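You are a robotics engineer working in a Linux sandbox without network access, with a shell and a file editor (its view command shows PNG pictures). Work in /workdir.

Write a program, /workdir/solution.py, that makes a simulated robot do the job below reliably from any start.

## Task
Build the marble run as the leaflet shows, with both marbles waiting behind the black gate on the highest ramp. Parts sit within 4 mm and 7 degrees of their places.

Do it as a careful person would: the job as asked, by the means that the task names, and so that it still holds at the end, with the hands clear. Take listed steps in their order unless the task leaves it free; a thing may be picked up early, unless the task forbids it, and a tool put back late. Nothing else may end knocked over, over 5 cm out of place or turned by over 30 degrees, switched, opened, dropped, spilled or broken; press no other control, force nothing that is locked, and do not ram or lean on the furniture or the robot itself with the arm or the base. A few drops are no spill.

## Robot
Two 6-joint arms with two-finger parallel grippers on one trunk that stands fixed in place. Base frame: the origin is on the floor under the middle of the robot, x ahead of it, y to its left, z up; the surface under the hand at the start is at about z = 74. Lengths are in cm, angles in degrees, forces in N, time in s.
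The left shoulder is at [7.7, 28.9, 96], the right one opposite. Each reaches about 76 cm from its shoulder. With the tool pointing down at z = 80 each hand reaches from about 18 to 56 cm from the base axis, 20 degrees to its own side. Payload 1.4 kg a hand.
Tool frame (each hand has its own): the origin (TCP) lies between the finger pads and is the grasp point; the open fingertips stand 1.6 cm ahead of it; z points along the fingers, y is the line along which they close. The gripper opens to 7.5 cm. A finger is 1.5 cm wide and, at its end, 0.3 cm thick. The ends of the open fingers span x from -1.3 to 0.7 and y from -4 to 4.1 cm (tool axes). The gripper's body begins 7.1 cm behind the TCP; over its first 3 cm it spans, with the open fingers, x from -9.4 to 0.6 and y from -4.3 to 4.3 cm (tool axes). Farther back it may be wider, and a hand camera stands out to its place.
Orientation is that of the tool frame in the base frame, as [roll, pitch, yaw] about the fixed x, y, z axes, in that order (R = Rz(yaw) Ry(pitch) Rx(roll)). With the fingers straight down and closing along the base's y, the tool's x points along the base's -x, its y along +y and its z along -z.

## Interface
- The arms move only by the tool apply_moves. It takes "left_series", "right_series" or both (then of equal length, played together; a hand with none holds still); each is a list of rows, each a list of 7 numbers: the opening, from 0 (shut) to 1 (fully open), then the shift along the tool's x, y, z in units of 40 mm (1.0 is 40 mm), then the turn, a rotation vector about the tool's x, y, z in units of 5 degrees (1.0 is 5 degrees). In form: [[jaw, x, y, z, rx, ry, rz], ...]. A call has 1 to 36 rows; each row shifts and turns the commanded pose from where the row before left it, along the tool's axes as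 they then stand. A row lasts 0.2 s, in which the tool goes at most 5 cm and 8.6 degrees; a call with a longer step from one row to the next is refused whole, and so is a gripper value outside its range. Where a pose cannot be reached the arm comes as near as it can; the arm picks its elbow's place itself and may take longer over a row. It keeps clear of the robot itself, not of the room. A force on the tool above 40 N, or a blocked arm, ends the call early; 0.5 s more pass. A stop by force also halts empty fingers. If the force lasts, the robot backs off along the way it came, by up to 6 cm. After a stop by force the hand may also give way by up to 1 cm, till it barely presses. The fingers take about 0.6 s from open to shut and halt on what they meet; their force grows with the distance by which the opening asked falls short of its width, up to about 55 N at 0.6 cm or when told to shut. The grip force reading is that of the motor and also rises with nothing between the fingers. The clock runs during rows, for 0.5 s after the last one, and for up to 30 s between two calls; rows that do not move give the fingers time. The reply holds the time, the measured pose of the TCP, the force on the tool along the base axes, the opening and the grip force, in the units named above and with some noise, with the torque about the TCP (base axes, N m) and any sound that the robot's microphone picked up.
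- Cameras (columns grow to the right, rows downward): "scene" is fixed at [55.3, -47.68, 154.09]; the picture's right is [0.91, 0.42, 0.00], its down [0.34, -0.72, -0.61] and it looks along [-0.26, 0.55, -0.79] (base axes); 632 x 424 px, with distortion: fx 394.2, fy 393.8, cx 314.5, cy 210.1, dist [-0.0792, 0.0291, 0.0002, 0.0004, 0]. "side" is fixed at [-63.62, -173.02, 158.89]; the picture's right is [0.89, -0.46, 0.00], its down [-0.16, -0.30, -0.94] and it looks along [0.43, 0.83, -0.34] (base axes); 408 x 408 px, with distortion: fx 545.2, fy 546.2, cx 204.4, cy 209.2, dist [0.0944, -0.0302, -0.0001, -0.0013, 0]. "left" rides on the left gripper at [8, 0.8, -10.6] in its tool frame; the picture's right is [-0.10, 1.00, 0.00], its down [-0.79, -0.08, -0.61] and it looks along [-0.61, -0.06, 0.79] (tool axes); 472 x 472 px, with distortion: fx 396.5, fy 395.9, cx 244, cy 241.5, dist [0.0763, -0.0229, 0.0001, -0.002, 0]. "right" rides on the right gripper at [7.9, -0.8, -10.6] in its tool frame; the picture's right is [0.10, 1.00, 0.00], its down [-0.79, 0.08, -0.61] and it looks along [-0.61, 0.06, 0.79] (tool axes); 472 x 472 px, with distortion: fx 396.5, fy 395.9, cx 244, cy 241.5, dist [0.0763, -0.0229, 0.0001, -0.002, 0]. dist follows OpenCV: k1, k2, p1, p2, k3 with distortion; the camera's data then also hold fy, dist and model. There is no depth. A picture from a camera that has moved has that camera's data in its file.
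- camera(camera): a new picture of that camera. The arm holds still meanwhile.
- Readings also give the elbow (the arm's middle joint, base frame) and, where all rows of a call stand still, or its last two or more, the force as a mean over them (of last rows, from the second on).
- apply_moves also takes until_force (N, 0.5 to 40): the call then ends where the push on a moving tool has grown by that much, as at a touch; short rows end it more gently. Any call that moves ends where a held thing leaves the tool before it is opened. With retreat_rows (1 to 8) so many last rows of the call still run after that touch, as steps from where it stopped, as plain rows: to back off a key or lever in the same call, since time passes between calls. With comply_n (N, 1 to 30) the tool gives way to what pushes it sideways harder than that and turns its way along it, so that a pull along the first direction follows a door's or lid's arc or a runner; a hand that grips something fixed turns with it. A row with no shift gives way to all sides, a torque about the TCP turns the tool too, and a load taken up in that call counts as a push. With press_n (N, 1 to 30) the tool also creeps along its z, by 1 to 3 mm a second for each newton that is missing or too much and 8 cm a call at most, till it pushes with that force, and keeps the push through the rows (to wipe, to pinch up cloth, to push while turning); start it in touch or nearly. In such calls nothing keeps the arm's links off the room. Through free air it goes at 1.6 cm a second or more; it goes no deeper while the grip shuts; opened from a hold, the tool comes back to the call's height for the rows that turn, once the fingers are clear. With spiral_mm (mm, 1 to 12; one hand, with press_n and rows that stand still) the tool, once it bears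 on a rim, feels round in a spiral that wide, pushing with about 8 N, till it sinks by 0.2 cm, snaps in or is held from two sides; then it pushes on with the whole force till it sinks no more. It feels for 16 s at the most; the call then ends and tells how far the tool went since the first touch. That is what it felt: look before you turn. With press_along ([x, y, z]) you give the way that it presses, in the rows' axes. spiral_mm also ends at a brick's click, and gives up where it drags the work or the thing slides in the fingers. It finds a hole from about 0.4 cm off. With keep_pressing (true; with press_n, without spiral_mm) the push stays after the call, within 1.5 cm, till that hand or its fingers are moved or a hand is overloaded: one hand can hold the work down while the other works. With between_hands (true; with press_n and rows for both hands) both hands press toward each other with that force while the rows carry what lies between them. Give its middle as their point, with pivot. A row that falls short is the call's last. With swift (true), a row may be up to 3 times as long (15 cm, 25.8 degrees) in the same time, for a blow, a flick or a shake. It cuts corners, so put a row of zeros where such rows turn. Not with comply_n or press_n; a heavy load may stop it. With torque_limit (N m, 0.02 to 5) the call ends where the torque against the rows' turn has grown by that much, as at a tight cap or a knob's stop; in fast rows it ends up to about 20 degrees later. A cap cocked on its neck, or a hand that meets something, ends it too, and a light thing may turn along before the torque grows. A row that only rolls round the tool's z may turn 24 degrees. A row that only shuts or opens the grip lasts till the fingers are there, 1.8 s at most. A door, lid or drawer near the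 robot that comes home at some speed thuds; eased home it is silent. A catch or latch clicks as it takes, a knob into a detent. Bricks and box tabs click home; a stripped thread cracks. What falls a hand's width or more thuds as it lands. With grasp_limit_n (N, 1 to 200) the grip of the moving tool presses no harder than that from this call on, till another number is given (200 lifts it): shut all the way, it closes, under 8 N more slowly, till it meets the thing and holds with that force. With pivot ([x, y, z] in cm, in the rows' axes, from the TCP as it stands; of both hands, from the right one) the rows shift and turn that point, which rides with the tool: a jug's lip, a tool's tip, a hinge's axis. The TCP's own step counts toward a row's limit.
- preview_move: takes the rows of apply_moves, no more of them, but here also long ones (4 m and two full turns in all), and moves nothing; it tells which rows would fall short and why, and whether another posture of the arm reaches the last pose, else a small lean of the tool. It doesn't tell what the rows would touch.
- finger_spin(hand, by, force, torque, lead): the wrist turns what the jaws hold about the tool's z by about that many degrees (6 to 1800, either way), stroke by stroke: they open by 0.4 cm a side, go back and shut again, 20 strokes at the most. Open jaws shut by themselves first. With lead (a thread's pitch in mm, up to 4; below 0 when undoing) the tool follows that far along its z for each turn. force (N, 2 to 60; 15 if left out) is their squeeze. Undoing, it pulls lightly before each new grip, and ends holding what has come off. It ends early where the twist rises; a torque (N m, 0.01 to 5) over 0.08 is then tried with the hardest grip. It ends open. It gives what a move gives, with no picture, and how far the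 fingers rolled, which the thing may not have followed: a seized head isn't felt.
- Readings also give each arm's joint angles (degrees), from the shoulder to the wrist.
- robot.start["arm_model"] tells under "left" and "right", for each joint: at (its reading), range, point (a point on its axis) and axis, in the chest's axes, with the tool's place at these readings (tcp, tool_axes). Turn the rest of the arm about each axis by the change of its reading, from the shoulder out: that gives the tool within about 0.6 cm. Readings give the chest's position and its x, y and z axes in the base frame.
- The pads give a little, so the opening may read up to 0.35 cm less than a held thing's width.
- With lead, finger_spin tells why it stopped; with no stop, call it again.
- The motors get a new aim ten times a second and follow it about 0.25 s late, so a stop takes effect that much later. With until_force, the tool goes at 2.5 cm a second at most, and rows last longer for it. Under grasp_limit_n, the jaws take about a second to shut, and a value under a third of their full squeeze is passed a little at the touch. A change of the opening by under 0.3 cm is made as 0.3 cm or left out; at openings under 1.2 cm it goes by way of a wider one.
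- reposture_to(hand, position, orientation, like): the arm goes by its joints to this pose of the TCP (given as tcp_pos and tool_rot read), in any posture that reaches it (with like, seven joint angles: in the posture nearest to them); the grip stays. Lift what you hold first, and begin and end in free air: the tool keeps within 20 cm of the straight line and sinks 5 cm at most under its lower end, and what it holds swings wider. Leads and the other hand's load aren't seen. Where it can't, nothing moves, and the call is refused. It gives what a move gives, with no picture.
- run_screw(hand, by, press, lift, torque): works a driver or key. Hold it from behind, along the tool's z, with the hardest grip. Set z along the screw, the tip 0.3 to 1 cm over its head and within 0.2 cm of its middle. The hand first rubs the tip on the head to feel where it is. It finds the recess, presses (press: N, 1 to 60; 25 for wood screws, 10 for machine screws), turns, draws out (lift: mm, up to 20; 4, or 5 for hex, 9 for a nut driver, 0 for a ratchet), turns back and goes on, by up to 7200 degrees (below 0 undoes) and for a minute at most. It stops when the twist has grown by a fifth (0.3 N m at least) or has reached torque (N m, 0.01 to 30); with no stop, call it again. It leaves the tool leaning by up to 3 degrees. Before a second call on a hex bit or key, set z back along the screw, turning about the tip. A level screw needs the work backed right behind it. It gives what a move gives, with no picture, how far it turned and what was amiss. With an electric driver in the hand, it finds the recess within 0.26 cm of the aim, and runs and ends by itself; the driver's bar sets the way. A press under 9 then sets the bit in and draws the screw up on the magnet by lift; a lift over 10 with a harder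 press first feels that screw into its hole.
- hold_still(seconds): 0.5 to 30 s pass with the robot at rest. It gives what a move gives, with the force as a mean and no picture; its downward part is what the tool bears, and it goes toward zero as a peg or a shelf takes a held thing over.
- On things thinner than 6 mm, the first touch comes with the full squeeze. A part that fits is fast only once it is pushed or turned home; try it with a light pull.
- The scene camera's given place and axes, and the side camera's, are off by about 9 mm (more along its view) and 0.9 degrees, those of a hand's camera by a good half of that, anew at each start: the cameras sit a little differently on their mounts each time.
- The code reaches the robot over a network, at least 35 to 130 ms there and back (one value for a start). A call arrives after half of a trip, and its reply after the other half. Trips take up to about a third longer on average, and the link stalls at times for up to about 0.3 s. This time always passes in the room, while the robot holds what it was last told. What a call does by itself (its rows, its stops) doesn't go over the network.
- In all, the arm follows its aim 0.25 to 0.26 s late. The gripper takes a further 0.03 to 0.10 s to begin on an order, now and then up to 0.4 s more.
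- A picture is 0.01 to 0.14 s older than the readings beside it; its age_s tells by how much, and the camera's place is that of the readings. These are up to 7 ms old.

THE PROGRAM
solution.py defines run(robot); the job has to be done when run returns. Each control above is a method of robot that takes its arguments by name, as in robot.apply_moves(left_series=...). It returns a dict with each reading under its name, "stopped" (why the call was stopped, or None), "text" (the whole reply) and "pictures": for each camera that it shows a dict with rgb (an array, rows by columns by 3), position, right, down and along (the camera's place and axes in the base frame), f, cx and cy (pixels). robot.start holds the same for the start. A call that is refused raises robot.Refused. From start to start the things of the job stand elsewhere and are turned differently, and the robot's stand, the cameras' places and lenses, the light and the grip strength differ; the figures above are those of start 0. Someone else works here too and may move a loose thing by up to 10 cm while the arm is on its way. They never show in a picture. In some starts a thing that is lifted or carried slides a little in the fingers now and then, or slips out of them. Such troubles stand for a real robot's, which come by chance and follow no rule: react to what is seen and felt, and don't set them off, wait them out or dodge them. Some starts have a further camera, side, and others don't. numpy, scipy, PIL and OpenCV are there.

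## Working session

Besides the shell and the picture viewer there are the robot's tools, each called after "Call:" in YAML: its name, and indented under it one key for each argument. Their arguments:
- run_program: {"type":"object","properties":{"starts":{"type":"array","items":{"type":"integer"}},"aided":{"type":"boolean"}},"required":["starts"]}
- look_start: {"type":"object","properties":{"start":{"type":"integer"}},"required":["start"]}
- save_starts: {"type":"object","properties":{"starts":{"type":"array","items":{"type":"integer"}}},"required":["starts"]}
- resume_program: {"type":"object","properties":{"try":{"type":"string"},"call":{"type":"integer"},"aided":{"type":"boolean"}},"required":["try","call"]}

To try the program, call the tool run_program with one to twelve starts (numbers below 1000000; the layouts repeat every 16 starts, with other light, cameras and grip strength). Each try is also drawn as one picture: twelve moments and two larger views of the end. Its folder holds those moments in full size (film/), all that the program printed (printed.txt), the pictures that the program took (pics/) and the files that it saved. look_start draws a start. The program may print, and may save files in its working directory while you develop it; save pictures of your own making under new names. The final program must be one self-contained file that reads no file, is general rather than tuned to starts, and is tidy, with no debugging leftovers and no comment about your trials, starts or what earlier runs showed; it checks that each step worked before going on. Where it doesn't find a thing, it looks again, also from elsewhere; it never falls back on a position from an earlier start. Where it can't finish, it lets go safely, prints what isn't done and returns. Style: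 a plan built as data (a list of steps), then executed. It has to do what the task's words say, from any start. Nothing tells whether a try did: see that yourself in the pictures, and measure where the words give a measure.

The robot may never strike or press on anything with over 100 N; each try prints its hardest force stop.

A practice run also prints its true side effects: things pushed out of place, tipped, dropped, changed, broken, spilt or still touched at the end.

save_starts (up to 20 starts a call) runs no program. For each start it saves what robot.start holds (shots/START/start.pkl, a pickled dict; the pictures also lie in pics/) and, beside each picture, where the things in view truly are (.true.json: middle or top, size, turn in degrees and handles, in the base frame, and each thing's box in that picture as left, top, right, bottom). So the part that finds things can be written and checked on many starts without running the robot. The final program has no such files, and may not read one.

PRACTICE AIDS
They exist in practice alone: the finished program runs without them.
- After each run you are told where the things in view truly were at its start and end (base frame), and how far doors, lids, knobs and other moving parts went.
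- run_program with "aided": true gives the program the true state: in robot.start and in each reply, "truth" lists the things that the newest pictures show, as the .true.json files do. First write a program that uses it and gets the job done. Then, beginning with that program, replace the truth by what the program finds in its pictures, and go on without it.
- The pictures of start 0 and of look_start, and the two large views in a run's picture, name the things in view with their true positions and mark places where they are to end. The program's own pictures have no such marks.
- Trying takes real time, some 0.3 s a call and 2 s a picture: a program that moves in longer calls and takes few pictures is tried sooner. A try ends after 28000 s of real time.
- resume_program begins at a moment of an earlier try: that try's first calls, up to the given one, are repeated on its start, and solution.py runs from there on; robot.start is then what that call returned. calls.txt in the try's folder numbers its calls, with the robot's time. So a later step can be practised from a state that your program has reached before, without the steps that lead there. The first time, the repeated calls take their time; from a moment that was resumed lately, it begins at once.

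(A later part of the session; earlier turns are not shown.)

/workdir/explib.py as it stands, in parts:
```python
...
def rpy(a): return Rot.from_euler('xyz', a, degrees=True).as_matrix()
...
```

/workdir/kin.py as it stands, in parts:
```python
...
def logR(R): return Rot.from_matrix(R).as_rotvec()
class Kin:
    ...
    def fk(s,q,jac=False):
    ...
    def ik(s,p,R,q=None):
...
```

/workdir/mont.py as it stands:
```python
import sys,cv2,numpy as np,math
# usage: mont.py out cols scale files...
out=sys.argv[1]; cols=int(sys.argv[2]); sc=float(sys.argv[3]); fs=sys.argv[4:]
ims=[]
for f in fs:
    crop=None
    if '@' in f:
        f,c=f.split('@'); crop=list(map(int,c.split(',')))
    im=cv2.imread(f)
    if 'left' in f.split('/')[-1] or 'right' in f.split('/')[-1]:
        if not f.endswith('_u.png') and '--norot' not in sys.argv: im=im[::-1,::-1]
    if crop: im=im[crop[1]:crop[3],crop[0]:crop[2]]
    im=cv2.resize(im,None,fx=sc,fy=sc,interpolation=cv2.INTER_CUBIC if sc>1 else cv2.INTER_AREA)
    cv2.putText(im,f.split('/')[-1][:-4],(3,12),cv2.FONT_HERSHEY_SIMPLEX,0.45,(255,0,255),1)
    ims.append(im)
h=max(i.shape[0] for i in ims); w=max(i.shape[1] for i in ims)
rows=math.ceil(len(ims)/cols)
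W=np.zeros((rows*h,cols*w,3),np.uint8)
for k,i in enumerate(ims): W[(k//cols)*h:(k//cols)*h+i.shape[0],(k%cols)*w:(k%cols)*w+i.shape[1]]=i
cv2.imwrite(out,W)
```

```bash
cd /workdir; D=$(ls -d runs/*_start0 | tail -1); grep real $D/printed.txt; cat > tmp/f1.py <<EOF
import sys; sys.path.insert(0,'.')
from kin import *; from explib import *
import pickle
np.set_printoptions(linewidth=200,suppress=True,precision=2)
d=pickle.load(open('shots/0/start.pkl','rb'))
k=Kin(d['arm_model']['right'],np.array(d['chest position']))
rec=pickle.load(open('$D/rec.pkl','rb'))
q0=rec[0][1]
for tag,q,r in rec[:49]+rec[-6:]:
    qm=np.array(r['right_joint angles'])[Kin.J]
    q2,_=k.ik(np.array(r['right_tcp_pos']),rpy(r['right_tool_rot']),qm)
    _,_,J,_=k.fk(qm,True); J=J.copy(); J[:3]/=100
    tau=J.T@np.r_[r['right_wrist_force'],r['right_wrist_torque']]
    print(tag,(q-q0)[[0,3]],'meas',q2-q0,'lag',q-q2,'tau',tau)
EOF
python3 tmp/f1.py
```

```text
real 41.90864419937134 102
real 68.5537416934967
loop [0. 0.] meas [-0.28 -0.74  1.27  0.03 -0.61 -0.78] lag [ 0.28  0.74 -1.27 -0.03  0.61  0.78] tau [ 0.21  1.07  2.41  2.13 -0.01 -0.29]
loop [0.25 0.8 ] meas [-0.25 -0.83  1.03  0.07  0.05 -0.05] lag [ 0.5   1.08 -0.78  0.73  0.75  0.85] tau [ 0.15  1.08  2.15  1.77  0.02 -0.28]
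loop [0.5 1.6] meas [ 0.11 -0.84  1.09  0.72  1.03  1.01] lag [ 0.39  1.34 -0.59  0.88  0.57  0.59] tau [-0.16  0.19  1.25  1.34  0.07 -0.24]
loop [0.75 2.4 ] meas [ 0.3  -0.87  1.22  1.44  1.8   1.62] lag [ 0.45  1.62 -0.47  0.96  0.6   0.78] tau [-0.18  0.26  1.27  1.32  0.12 -0.27]
loop [1.  3.2] meas [ 0.5  -0.29  1.15  2.55  2.57  2.63] lag [ 0.5   1.29 -0.15  0.65  0.63  0.57] tau [-0.48  0.51  1.73  1.67  0.26 -0.32]
loop [1.25 4.  ] meas [ 0.76 -0.21  1.19  3.07  3.33  3.22] lag [0.49 1.46 0.06 0.93 0.67 0.78] tau [-0.04 -0.22  0.41  0.63  0.   -0.18]
loop [1.5 4.8] meas [ 1.02 -0.2   1.46  3.58  4.08  4.02] lag [0.48 1.7  0.04 1.22 0.72 0.78] tau [-0.28 -1.08 -0.71 -0.08  0.02 -0.06]
loop [1.75 5.6 ] meas [1.33 0.21 1.39 4.78 4.88 4.87] lag [0.42 1.54 0.36 0.82 0.72 0.73] tau [-0.3  -0.59  0.04  0.45  0.1  -0.16]
loop [2.  6.4] meas [1.48 0.68 1.4  5.76 5.74 5.48] lag [0.52 1.32 0.6  0.64 0.66 0.92] tau [ 0.13 -0.51  0.12  0.49 -0.12 -0.14]
loop [1.75 5.6 ] meas [1.47 0.77 1.24 5.83 5.6  5.45] lag [ 0.28  0.98  0.51 -0.23 -0.    0.15] tau [-0.02 -0.13  0.69  0.91  0.06 -0.13]
loop [1.5 4.8] meas [1.43 0.71 1.32 5.6  5.52 5.4 ] lag [ 0.07  0.79  0.18 -0.8  -0.72 -0.6 ] tau [-0.06 -0.16  0.57  0.85  0.   -0.03]
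loop [1.25 4.  ] meas [1.29 0.69 1.3  4.83 4.78 4.91] lag [-0.04  0.56 -0.05 -0.83 -0.78 -0.91] tau [-0.   -0.47 -0.29  0.04  0.04  0.1 ]
loop [1.  3.2] meas [1.16 0.72 1.22 4.09 3.79 4.11] lag [-0.16  0.28 -0.22 -0.89 -0.59 -0.91] tau [ 0.16  0.15  0.94  1.06 -0.01 -0.04]
loop [0.75 2.4 ] meas [1.15 0.77 1.13 3.44 3.22 3.28] lag [-0.4  -0.02 -0.38 -1.04 -0.82 -0.88] tau [ 0.47  1.13  1.58  1.11 -0.08 -0.01]
loop [0.5 1.6] meas [1.06 0.74 1.2  2.34 2.43 2.37] lag [-0.56 -0.24 -0.7  -0.74 -0.83 -0.77] tau [ 0.34  0.18  0.05 -0.03 -0.09  0.09]
loop [0.25 0.8 ] meas [0.77 0.68 1.26 1.25 1.52 1.67] lag [-0.52 -0.43 -1.01 -0.45 -0.72 -0.87] tau [-0.07  0.18 -0.13 -0.24  0.09  0.12]
loop [0. 0.] meas [0.52 0.81 0.82 1.05 0.7  0.71] lag [-0.52 -0.81 -0.82 -1.05 -0.7  -0.71] tau [ 0.33  1.17  1.46  0.93  0.03 -0.02]
loop [-0.25 -0.8 ] meas [ 0.21  0.7   0.96 -0.08  0.02 -0.1 ] lag [-0.46 -0.95 -1.21 -0.72 -0.82 -0.7 ] tau [0.03 0.93 0.65 0.15 0.05 0.05]
loop [-0.5 -1.6] meas [-0.04  0.75  0.77 -1.02 -0.69 -0.94] lag [-0.46 -1.25 -1.27 -0.58 -0.91 -0.66] tau [ 0.48  0.86  0.8   0.36 -0.11  0.09]
loop [-0.75 -2.4 ] meas [-0.32  0.76  0.04 -1.38 -1.65 -1.61] lag [-0.43 -1.51 -0.79 -1.02 -0.75 -0.79] tau [ 0.51  1.22  0.88  0.22 -0.08  0.1 ]
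loop [-1.  -3.2] meas [-0.59  0.76 -0.28 -2.36 -2.48 -2.46] lag [-0.41 -1.76 -0.72 -0.84 -0.72 -0.74] tau [ 0.31  0.76  0.17 -0.31 -0.01  0.16]
loop [-1.25 -4.  ] meas [-0.82  0.64 -0.12 -3.35 -3.2  -3.27] lag [-0.43 -1.89 -1.13 -0.65 -0.8  -0.73] tau [ 0.22  1.33  0.31 -0.53  0.03  0.14]
loop [-1.5 -4.8] meas [-1.03  0.74 -1.   -3.66 -3.97 -3.96] lag [-0.47 -2.24 -0.5  -1.14 -0.83 -0.84] tau [-0.04  0.61 -0.41 -0.89  0.06  0.19]
loop [-1.75 -5.6 ] meas [-1.38  0.25 -0.89 -4.82 -4.86 -4.89] lag [-0.37 -2.   -0.86 -0.78 -0.74 -0.71] tau [ 0.15  0.92 -0.02 -0.64  0.03  0.17]
loop [-2.  -6.4] meas [-1.62 -0.09 -1.05 -5.7  -5.75 -5.72] lag [-0.38 -1.91 -0.95 -0.7  -0.65 -0.68] tau [-0.02  0.99 -0.03 -0.71  0.1   0.14]
loop [-1.75 -5.6 ] meas [-1.56 -0.14 -1.25 -5.86 -5.64 -5.68] lag [-0.19 -1.61 -0.5   0.26  0.04  0.08] tau [-0.17  1.42  1.07  0.28  0.22 -0.11]
loop [-1.5 -4.8] meas [-1.55 -0.13 -1.29 -5.26 -5.6  -5.55] lag [ 0.05 -1.37 -0.21  0.46  0.8   0.75] tau [ 0.29  0.81  0.53  0.05 -0.06 -0.11]
loop [-1.25 -4.  ] meas [-1.26 -0.18 -1.22 -4.87 -4.39 -4.61] lag [ 0.01 -1.07 -0.03  0.87  0.39  0.61] tau [ 0.04 -0.32 -1.18 -1.26 -0.14  0.08]
loop [-1.  -3.2] meas [-1.26 -0.2  -1.16 -4.03 -3.93 -4.02] lag [ 0.26 -0.8   0.16  0.83  0.73  0.82] tau [-0.48 -0.27 -0.97 -1.05  0.09  0.  ]
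loop [-0.75 -2.4 ] meas [-1.21 -0.13 -1.28 -2.94 -3.01 -3.39] lag [ 0.46 -0.62  0.53  0.54  0.61  0.99] tau [-0.36 -0.08 -0.45 -0.53  0.06 -0.08]
loop [-0.5 -1.6] meas [-0.87 -0.11 -1.29 -2.26 -2.32 -2.46] lag [ 0.37 -0.39  0.79  0.66  0.72  0.86] tau [-0.55 -0.53 -1.25 -1.17  0.05 -0.  ]
loop [-0.25 -0.8 ] meas [-0.71 -0.16 -0.7  -1.47 -1.6  -1.61] lag [ 0.46 -0.09  0.45  0.67  0.8   0.81] tau [-0.23  0.58  0.57  0.26  0.1  -0.11]
loop [0. 0.] meas [-0.33 -0.22 -0.56 -0.46 -0.62 -0.63] lag [0.33 0.22 0.56 0.46 0.62 0.63] tau [-0.28 -0.54 -0.38 -0.11  0.05 -0.09]
loop [0.25 0.8 ] meas [-0.29 -0.29  0.05 -0.2   0.06 -0.19] lag [0.54 0.54 0.2  1.   0.74 0.99] tau [-0.38 -0.39 -0.37 -0.21  0.09 -0.1 ]
loop [0.5 1.6] meas [-0.02 -0.35  0.21  0.68  0.96  0.88] lag [0.52 0.85 0.29 0.92 0.64 0.72] tau [-0.57 -0.87 -0.57 -0.07  0.15 -0.12]
loop [0.75 2.4 ] meas [ 0.21 -0.16 -0.07  2.17  1.69  1.43] lag [0.54 0.91 0.82 0.23 0.71 0.97] tau [-0.44 -0.21  0.51  0.76  0.14 -0.22]
loop [1.  3.2] meas [ 0.44 -0.12  0.01  2.75  2.4   2.47] lag [0.56 1.12 0.99 0.45 0.8  0.73] tau [-0.19 -0.62 -0.19  0.18 -0.   -0.15]
loop [1.25 4.  ] meas [ 0.72 -0.01  0.39  3.48  3.1   3.07] lag [0.53 1.26 0.86 0.52 0.9  0.93] tau [ 0.04 -0.61 -0.17  0.22 -0.07 -0.12]
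loop [1.5 4.8] meas [1.06 0.48 0.26 4.59 4.09 3.85] lag [0.44 1.02 1.24 0.21 0.71 0.95] tau [-0.34 -0.43  0.37  0.75  0.07 -0.17]
loop [1.75 5.6 ] meas [1.26 0.39 1.   4.92 4.81 4.8 ] lag [0.49 1.36 0.75 0.68 0.79 0.8 ] tau [-0.45 -0.41  0.08  0.35  0.14 -0.14]
loop [2.  6.4] meas [1.62 0.58 1.47 5.58 5.77 5.63] lag [0.38 1.42 0.53 0.82 0.63 0.77] tau [-0.58 -0.39  0.08  0.37  0.22 -0.18]
loop [1.75 5.6 ] meas [1.56 0.69 1.31 5.65 5.63 5.65] lag [ 0.19  1.06  0.44 -0.05 -0.03 -0.05] tau [-0.07 -0.21  0.42  0.65  0.03 -0.11]
loop [1.5 4.8] meas [1.44 0.74 1.23 5.48 5.27 5.5 ] lag [ 0.06  0.76  0.27 -0.68 -0.47 -0.7 ] tau [ 0.12 -0.19  0.11  0.32 -0.03  0.02]
loop [1.25 4.  ] meas [1.34 0.78 1.13 4.99 4.71 4.96] lag [-0.09  0.47  0.12 -0.99 -0.71 -0.96] tau [0.01 0.02 0.46 0.56 0.04 0.05]
loop [1.  3.2] meas [1.29 0.82 1.07 4.28 3.8  4.15] lag [-0.29  0.18 -0.07 -1.08 -0.6  -0.95] tau [ 0.3   1.01  1.73  1.39 -0.04  0.  ]
loop [0.75 2.4 ] meas [1.26 0.72 1.21 2.98 3.3  3.3 ] lag [-0.51  0.03 -0.46 -0.58 -0.9  -0.9 ] tau [ 0.52  0.11  0.17  0.15 -0.18  0.12]
loop [0.5 1.6] meas [1.1  0.82 1.   2.25 2.47 2.41] lag [-0.6  -0.32 -0.5  -0.65 -0.87 -0.81] tau [ 0.15  0.82  1.21  0.87  0.02 -0.01]
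loop [0.25 0.8 ] meas [0.71 0.8  0.95 1.52 1.46 1.7 ] lag [-0.46 -0.55 -0.7  -0.72 -0.66 -0.9 ] tau [ 0.32  0.78  0.47  0.02 -0.09  0.16]
loop [0. 0.] meas [0.51 0.85 0.78 0.82 0.72 0.79] lag [-0.51 -0.85 -0.78 -0.82 -0.72 -0.79] tau [ 0.64  0.99  0.76  0.22 -0.15  0.1 ]
loop [ 0.25 -0.8 ] meas [ 0.8   0.16  1.13 -1.45  1.41 -1.49] lag [-0.55 -0.41 -0.88  0.65 -0.61  0.69] tau [ 0.21  1.16  1.37  0.77  0.14 -0.19]
loop [0. 0.] meas [ 0.64  0.2   0.11 -0.43  0.91 -0.66] lag [-0.64 -0.2  -0.11  0.43 -0.91  0.66] tau [ 0.48  0.35  0.22 -0.   -0.03 -0.06]
hold [0. 0.] meas [ 0.56  0.12  0.23 -0.52  0.83 -0.54] lag [-0.56 -0.12 -0.23  0.52 -0.83  0.54] tau [-0.04  0.04 -0.37 -0.5   0.09 -0.03]
hold [0. 0.] meas [ 0.52  0.13  0.2  -0.49  0.83 -0.48] lag [-0.52 -0.13 -0.2   0.49 -0.83  0.48] tau [ 0.23  0.08 -0.08 -0.17  0.01 -0.07]
hold [0. 0.] meas [ 0.49  0.12  0.22 -0.5   0.83 -0.51] lag [-0.49 -0.12 -0.22  0.5  -0.83  0.51] tau [ 0.13  0.11 -0.3  -0.46  0.02 -0.01]
hold [0. 0.] meas [ 0.46  0.09  0.26 -0.52  0.83 -0.44] lag [-0.46 -0.09 -0.26  0.52 -0.83  0.44] tau [ 0.06 -0.03 -0.2  -0.24  0.06 -0.05]
```

```bash
cd /workdir; cat > tmp/f1.py <<EOF
import sys; sys.path.insert(0,'.')
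from kin import *; from explib import *
import pickle
np.set_printoptions(linewidth=200,suppress=True,precision=2)
d=pickle.load(open('shots/0/start.pkl','rb'))
k=Kin(d['arm_model']['right'],np.array(d['chest position']))
rec=pickle.load(open('runs/007_start0/rec.pkl','rb'))
q0=rec[0][1]; print(q0)
E=[]
for i,(tag,q,r) in enumerate(rec):
    qm=np.array(r['right_joint angles'])[Kin.J]
    p,R=k.fk(qm)
    E.append(np.r_[r['right_tcp_pos']-p,np.degrees(logR(rpy(r['right_tool_rot'])@R.T))])
    if 14<i<45 and i%1==0: print((q-q0)[[0,3]],'meas',qm,'lag',q-qm)
print(np.mean(E,0),np.std(E,0).round(3))
print([ (r['left_tcp_pos'],r['left_tool_rot'],r['left_joint angles']) for _,_,r in rec[-6:]])
EOF
python3 tmp/f1.py
```

```text
[34.1  46.77 52.52 80.71 90.   34.1 ]
[0.25 0.8 ] meas [34.9 47.4 53.8 82.  91.5 35.8] lag [-0.55 -0.38 -1.03 -0.49 -0.7  -0.9 ]
[0. 0.] meas [34.6 47.5 53.5 81.6 90.7 34.8] lag [-0.5  -0.73 -0.98 -0.89 -0.7  -0.7 ]
[-0.25 -0.8 ] meas [34.3 47.5 53.5 80.6 90.  34.1] lag [-0.45 -0.98 -1.23 -0.69 -0.8  -0.8 ]
[-0.5 -1.6] meas [34.1 47.5 53.5 79.6 89.3 33.2] lag [-0.5  -1.23 -1.48 -0.49 -0.9  -0.7 ]
[-0.75 -2.4 ] meas [33.8 47.5 52.7 79.3 88.3 32.5] lag [-0.45 -1.48 -0.93 -0.99 -0.7  -0.8 ]
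[-1.  -3.2] meas [33.5 47.5 52.4 78.2 87.5 31.6] lag [-0.4  -1.73 -0.88 -0.69 -0.7  -0.7 ]
[-1.25 -4.  ] meas [33.3 47.5 52.4 77.4 86.8 30.8] lag [-0.45 -1.98 -1.13 -0.69 -0.8  -0.7 ]
[-1.5 -4.8] meas [33.1 47.5 51.6 77.  86.  30.1] lag [-0.5  -2.23 -0.58 -1.09 -0.8  -0.8 ]
[-1.75 -5.6 ] meas [32.7 47.1 51.6 75.9 85.1 29.2] lag [-0.35 -2.08 -0.83 -0.79 -0.7  -0.7 ]
[-2.  -6.4] meas [32.5 46.6 51.5 74.9 84.3 28.4] lag [-0.4  -1.83 -0.98 -0.59 -0.7  -0.7 ]
[-1.75 -5.6 ] meas [32.5 46.7 51.2 74.9 84.4 28.5] lag [-0.15 -1.68 -0.43  0.21  0.   -0.  ]
[-1.5 -4.8] meas [32.6 46.6 51.3 75.4 84.5 28.6] lag [ 0.   -1.33 -0.28  0.51  0.7   0.7 ]
[-1.25 -4.  ] meas [32.8 46.6 51.4 75.8 85.5 29.5] lag [ 0.05 -1.08 -0.13  0.91  0.5   0.6 ]
[-1.  -3.2] meas [32.8 46.6 51.4 76.7 86.1 30. ] lag [ 0.3  -0.83  0.12  0.81  0.7   0.9 ]
[-0.75 -2.4 ] meas [32.9 46.6 51.4 77.7 86.9 30.7] lag [ 0.45 -0.58  0.37  0.61  0.7   1.  ]
[-0.5 -1.6] meas [33.3 46.5 51.5 78.3 87.7 31.7] lag [ 0.3  -0.23  0.52  0.81  0.7   0.8 ]
[-0.25 -0.8 ] meas [33.4 46.6 51.9 79.2 88.4 32.5] lag [ 0.45 -0.08  0.37  0.71  0.8   0.8 ]
[0. 0.] meas [33.8 46.6 52.  80.3 89.4 33.5] lag [0.3  0.17 0.52 0.41 0.6  0.6 ]
[0.25 0.8 ] meas [33.8 46.5 52.6 80.5 90.  33.9] lag [0.55 0.52 0.17 1.01 0.8  1.  ]
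[0.5 1.6] meas [34.1 46.5 52.6 81.5 91.  35. ] lag [0.5  0.77 0.42 0.81 0.6  0.7 ]
[0.75 2.4 ] meas [34.4 46.5 52.6 82.8 91.7 35.6] lag [0.45 1.02 0.67 0.31 0.7  0.9 ]
[1.  3.2] meas [34.6 46.6 52.7 83.4 92.4 36.6] lag [0.5  1.17 0.82 0.51 0.8  0.7 ]
[1.25 4.  ] meas [34.8 46.8 53.  84.1 93.  37.2] lag [0.55 1.22 0.77 0.61 1.   0.9 ]
[1.5 4.8] meas [35.1 47.1 53.1 85.1 94.  37.9] lag [0.5  1.17 0.92 0.41 0.8  1.  ]
[1.75 5.6 ] meas [35.4 47.1 53.7 85.5 94.9 38.9] lag [0.45 1.42 0.57 0.81 0.7  0.8 ]
[2.  6.4] meas [35.7 47.5 53.9 86.3 95.8 39.7] lag [0.4  1.27 0.62 0.81 0.6  0.8 ]
[1.75 5.6 ] meas [35.7 47.5 53.8 86.3 95.7 39.7] lag [ 0.15  1.02  0.47  0.01 -0.1  -0.  ]
[1.5 4.8] meas [35.5 47.5 53.8 86.2 95.3 39.6] lag [ 0.1   0.77  0.22 -0.69 -0.5  -0.7 ]
[1.25 4.  ] meas [35.4 47.5 53.8 85.6 94.7 39. ] lag [-0.05  0.52 -0.03 -0.89 -0.7  -0.9 ]
[1.  3.2] meas [35.4 47.6 53.7 84.9 93.7 38.2] lag [-0.3   0.17 -0.18 -0.99 -0.5  -0.9 ]
[ 0.01  0.01  0.02  0.   -0.01  0.  ] [0.02 0.02 0.03 0.05 0.06 0.04]
[([25.11, 40.17, 97.93], [179.3, -0.1, -179.4], [-23.0, -3.6, 0.0, 108.3, 75.1, 90.7, -22.5]), ([25.11, 40.17, 97.93], [179.3, -0.1, -179.4], [-23.0, -3.6, 0.0, 108.3, 75.1, 90.7, -22.5]), ([25.11, 40.17, 97.93], [179.3, -0.1, -179.4], [-23.0, -3.7, 0.0, 108.3, 75.1, 90.7, -22.5]), ([25.1, 40.17, 97.93], [179.3, -0.1, -179.4], [-23.0, -3.7, 0.0, 108.3, 75.2, 90.7, -22.5]), ([25.1, 40.16, 97.93], [179.3, -0.1, -179.4], [-23.0, -3.7, 0.0, 108.3, 75.2, 90.6, -22.5]), ([25.1, 40.16, 97.93], [179.3, -0.1, -179.5], [-23.0, -3.7, 0.0, 108.3, 75.2, 90.6, -22.5])]
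```

```bash
cd /workdir
cat > tmp/col.py <<'EOF'
import pickle,cv2,numpy as np,glob
ims=[]
for s in [0,1,2,3,4,5,6,7,9,10,11,12,13,14,15,16,17,19,20,29,30]:
    d=pickle.load(open(f'shots/{s}/start.pkl','rb'))
    ims.append(d['pictures']['left']['rgb'][::-1,::-1])
    if s in (0,4,5,7,9,10,11,12,13,16,20,29): ims.append(d['pictures']['right']['rgb'][::-1,::-1])
ims=[cv2.resize(i,(236,236),interpolation=cv2.INTER_AREA) for i in ims[:30]]
W=np.vstack([np.hstack(ims[i*6:i*6+6]) for i in range(5)])
cv2.imwrite('tmp/m.png',W[...,::-1])
EOF
python3 tmp/col.py
```

```text
(no output)
```

View /workdir/tmp/m.png

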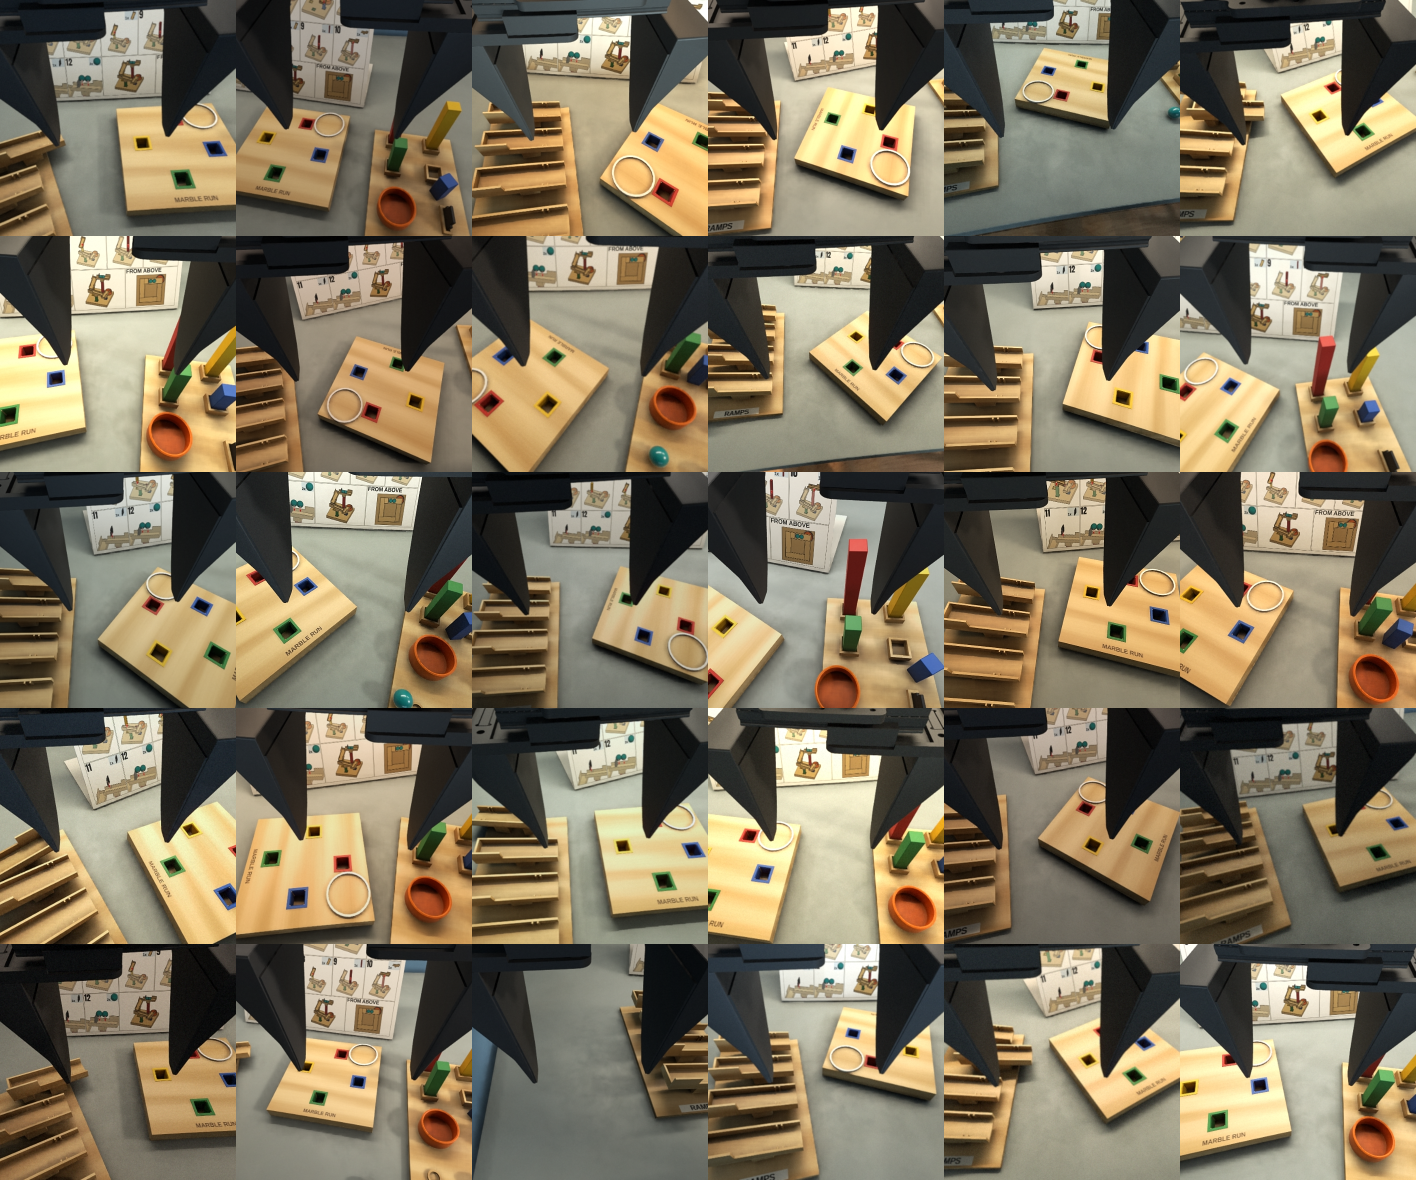

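```bash
cd /workdir; mkdir -p src; cat > src/a_geom.py <<'EOF'
# ---------------------------------------------------------------- geometry

EX, EY, EZ = np.eye(3)


def unit(v):
    v = np.asarray(v, float)
    return v / np.maximum(np.linalg.norm(v, axis=-1, keepdims=True), 1e-12)


def turn(vector):
    """Rotation matrix of a rotation vector in degrees."""
    return cv2.Rodrigues(np.radians(np.asarray(vector, float)))[0]


def turn_of(matrix):
    """Rotation vector, in degrees, of a rotation matrix."""
    return Rotation.from_matrix(matrix).as_rotvec(degrees=True)


def pose(place=(0, 0, 0), axes=None):
    m = np.eye(4)
    m[:3, 3] = place
    if axes is not None:
        m[:3, :3] = axes
    return m


def flat(x, y, z, yaw=0.0):
    return pose((x, y, z), turn((0, 0, yaw)))


def inverse(m):
    return pose(-m[:3, :3].T @ m[:3, 3], m[:3, :3].T)


def apply(m, points):
    return np.asarray(points, float) @ m[:3, :3].T + m[:3, 3]


def nudge(six):
    """Pose of a shift (cm) and a rotation vector (degrees)."""
    return pose(six[:3], turn(six[3:]))


def six_of(m):
    return np.r_[m[:3, 3], turn_of(m[:3, :3])]


def gap(a, b):
    """Distance (cm) and angle (degrees) between two poses."""
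    d = six_of(inverse(a) @ b)
    return np.linalg.norm(d[:3]), np.linalg.norm(d[3:])


def yaw_of(m):
    return math.degrees(math.atan2(m[1, 0], m[0, 0]))


def tilt_of(m):
    return math.degrees(math.acos(np.clip(m[2, 2], -1, 1)))


def wrap(angle, period=360.0):
    return (angle + period / 2) % period - period / 2


def raised(m, height):
    return pose((0, 0, height)) @ m


class Solid:
    """A convex body: the hull of some corners."""

    def __init__(self, corners):
        self.corners = np.asarray(corners, float)
        planes = np.unique(ConvexHull(self.corners).equations.round(5), axis=0)
        self.normals, self.offsets = planes[:, :3], planes[:, 3]
        self.middle = (self.corners.min(0) + self.corners.max(0)) / 2
        self.radius = np.linalg.norm(self.corners - self.middle, axis=1).max()

    def distance(self, points):
        """Lower bound of the distance to the body; below zero inside it."""
        return (points @ self.normals.T + self.offsets).max(axis=-1)

    def blocks(self, eye, points):
        """Which of the points the body hides from the eye."""
        start = self.normals @ eye + self.offsets
        rate = (points - eye) @ self.normals.T
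        rate[np.abs(rate) < 1e-9] = 1e-9
        at = -start / rate
        enter = np.where(rate < 0, at, 0).max(axis=1)
        leave = np.where(rate > 0, at, 1).min(axis=1)
        return np.minimum(leave, 1) > np.maximum(enter, 0)

    def edges(self):
        """Each edge as its two ends and the normals of its two faces."""
        on = np.abs(self.corners @ self.normals.T + self.offsets) < 1e-3
        for i, j in itertools.combinations(range(len(self.corners)), 2):
            faces = self.normals[on[i] & on[j]]
            if len(faces) == 2:
                yield self.corners[i], self.corners[j], faces[0], faces[1]


def block(xs, ys, zs, frame=None):
    corners = np.array(list(itertools.product(xs, ys, zs)), float)
    return Solid(corners if frame is None else apply(frame, corners))


def circle(radius, z=0.0, count=16, at=(0, 0)):
    a = (np.arange(count) + 0.5) * 2 * np.pi / count
    return np.c_[at[0] + radius * np.cos(a), at[1] + radius * np.sin(a), np.full(count, z)]
EOF
cat > dev.py <<'EOF'
import itertools, math, pickle, json, glob, time, sys, os
import cv2, numpy as np
from scipy.spatial import ConvexHull
from scipy.spatial.transform import Rotation
from scipy import ndimage, optimize
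np.set_printoptions(linewidth=200,suppress=True,precision=2)
def load(*names):
    g=sys._getframe(1).f_globals
    for n in names: exec(compile(open(f'/workdir/src/{n}.py').read(),n,'exec'),g)
def truth(s):
    out={}
    for f in glob.glob(f'/workdir/shots/{s}/pics/*.true.json'):
        for t in json.load(open(f))['things']: out[(t['name'],tuple(t['centre']))]=t
    return list(out.values())
def start(s): return pickle.load(open(f'/workdir/shots/{s}/start.pkl','rb'))
def sheet(ims,cols,out='/workdir/tmp/m.png'):
    h=max(i.shape[0] for i in ims); w=max(i.shape[1] for i in ims); rows=math.ceil(len(ims)/cols)
    W=np.zeros((rows*h,cols*w,3),np.uint8)
    for k,i in enumerate(ims): W[(k//cols)*h:(k//cols)*h+i.shape[0],(k%cols)*w:(k%cols)*w+i.shape[1]]=i
    cv2.imwrite(out,W[...,::-1])
EOF
cat > tmp/o1.py <<'EOF'
import sys; sys.path.insert(0,'/workdir')
from dev import *
load('a_geom')
d=start(12); p=d['pictures']['scene']
def proj(p,P):
    R=np.c_[p['right'],p['down'],p['along']]
    K=np.array([[p['f'],0,p['cx']],[0,p['fy'],p['cy']],[0,0,1]])
    return cv2.projectPoints((P-p['position'])@R,np.zeros(3),np.zeros(3),K,p['dist'])[0][:,0]
ims=[]
for s,c in ((12,'scene'),(2,'left'),(13,'left')):
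    p=start(s)['pictures'][c]; b=[t for t in truth(s) if t['name']=='marble run base'][0]
    B=flat(*b['centre'][:2],77,b['yaw'])
    u,v=np.meshgrid(np.arange(-12,12,0.05),np.arange(12,-12,-0.05))
    px=proj(p,apply(B,np.c_[u.ravel(),v.ravel(),0*u.ravel()])).reshape(*u.shape,2).astype(np.float32)
    im=cv2.remap(p['rgb'],px[...,0],px[...,1],cv2.INTER_CUBIC)
    for k in range(0,480,40): im[k,::4]=0; im[::4,k]=0
    ims.append(im)
sheet(ims,3)
EOF
python3 tmp/o1.py
```

```text
(no output)
```

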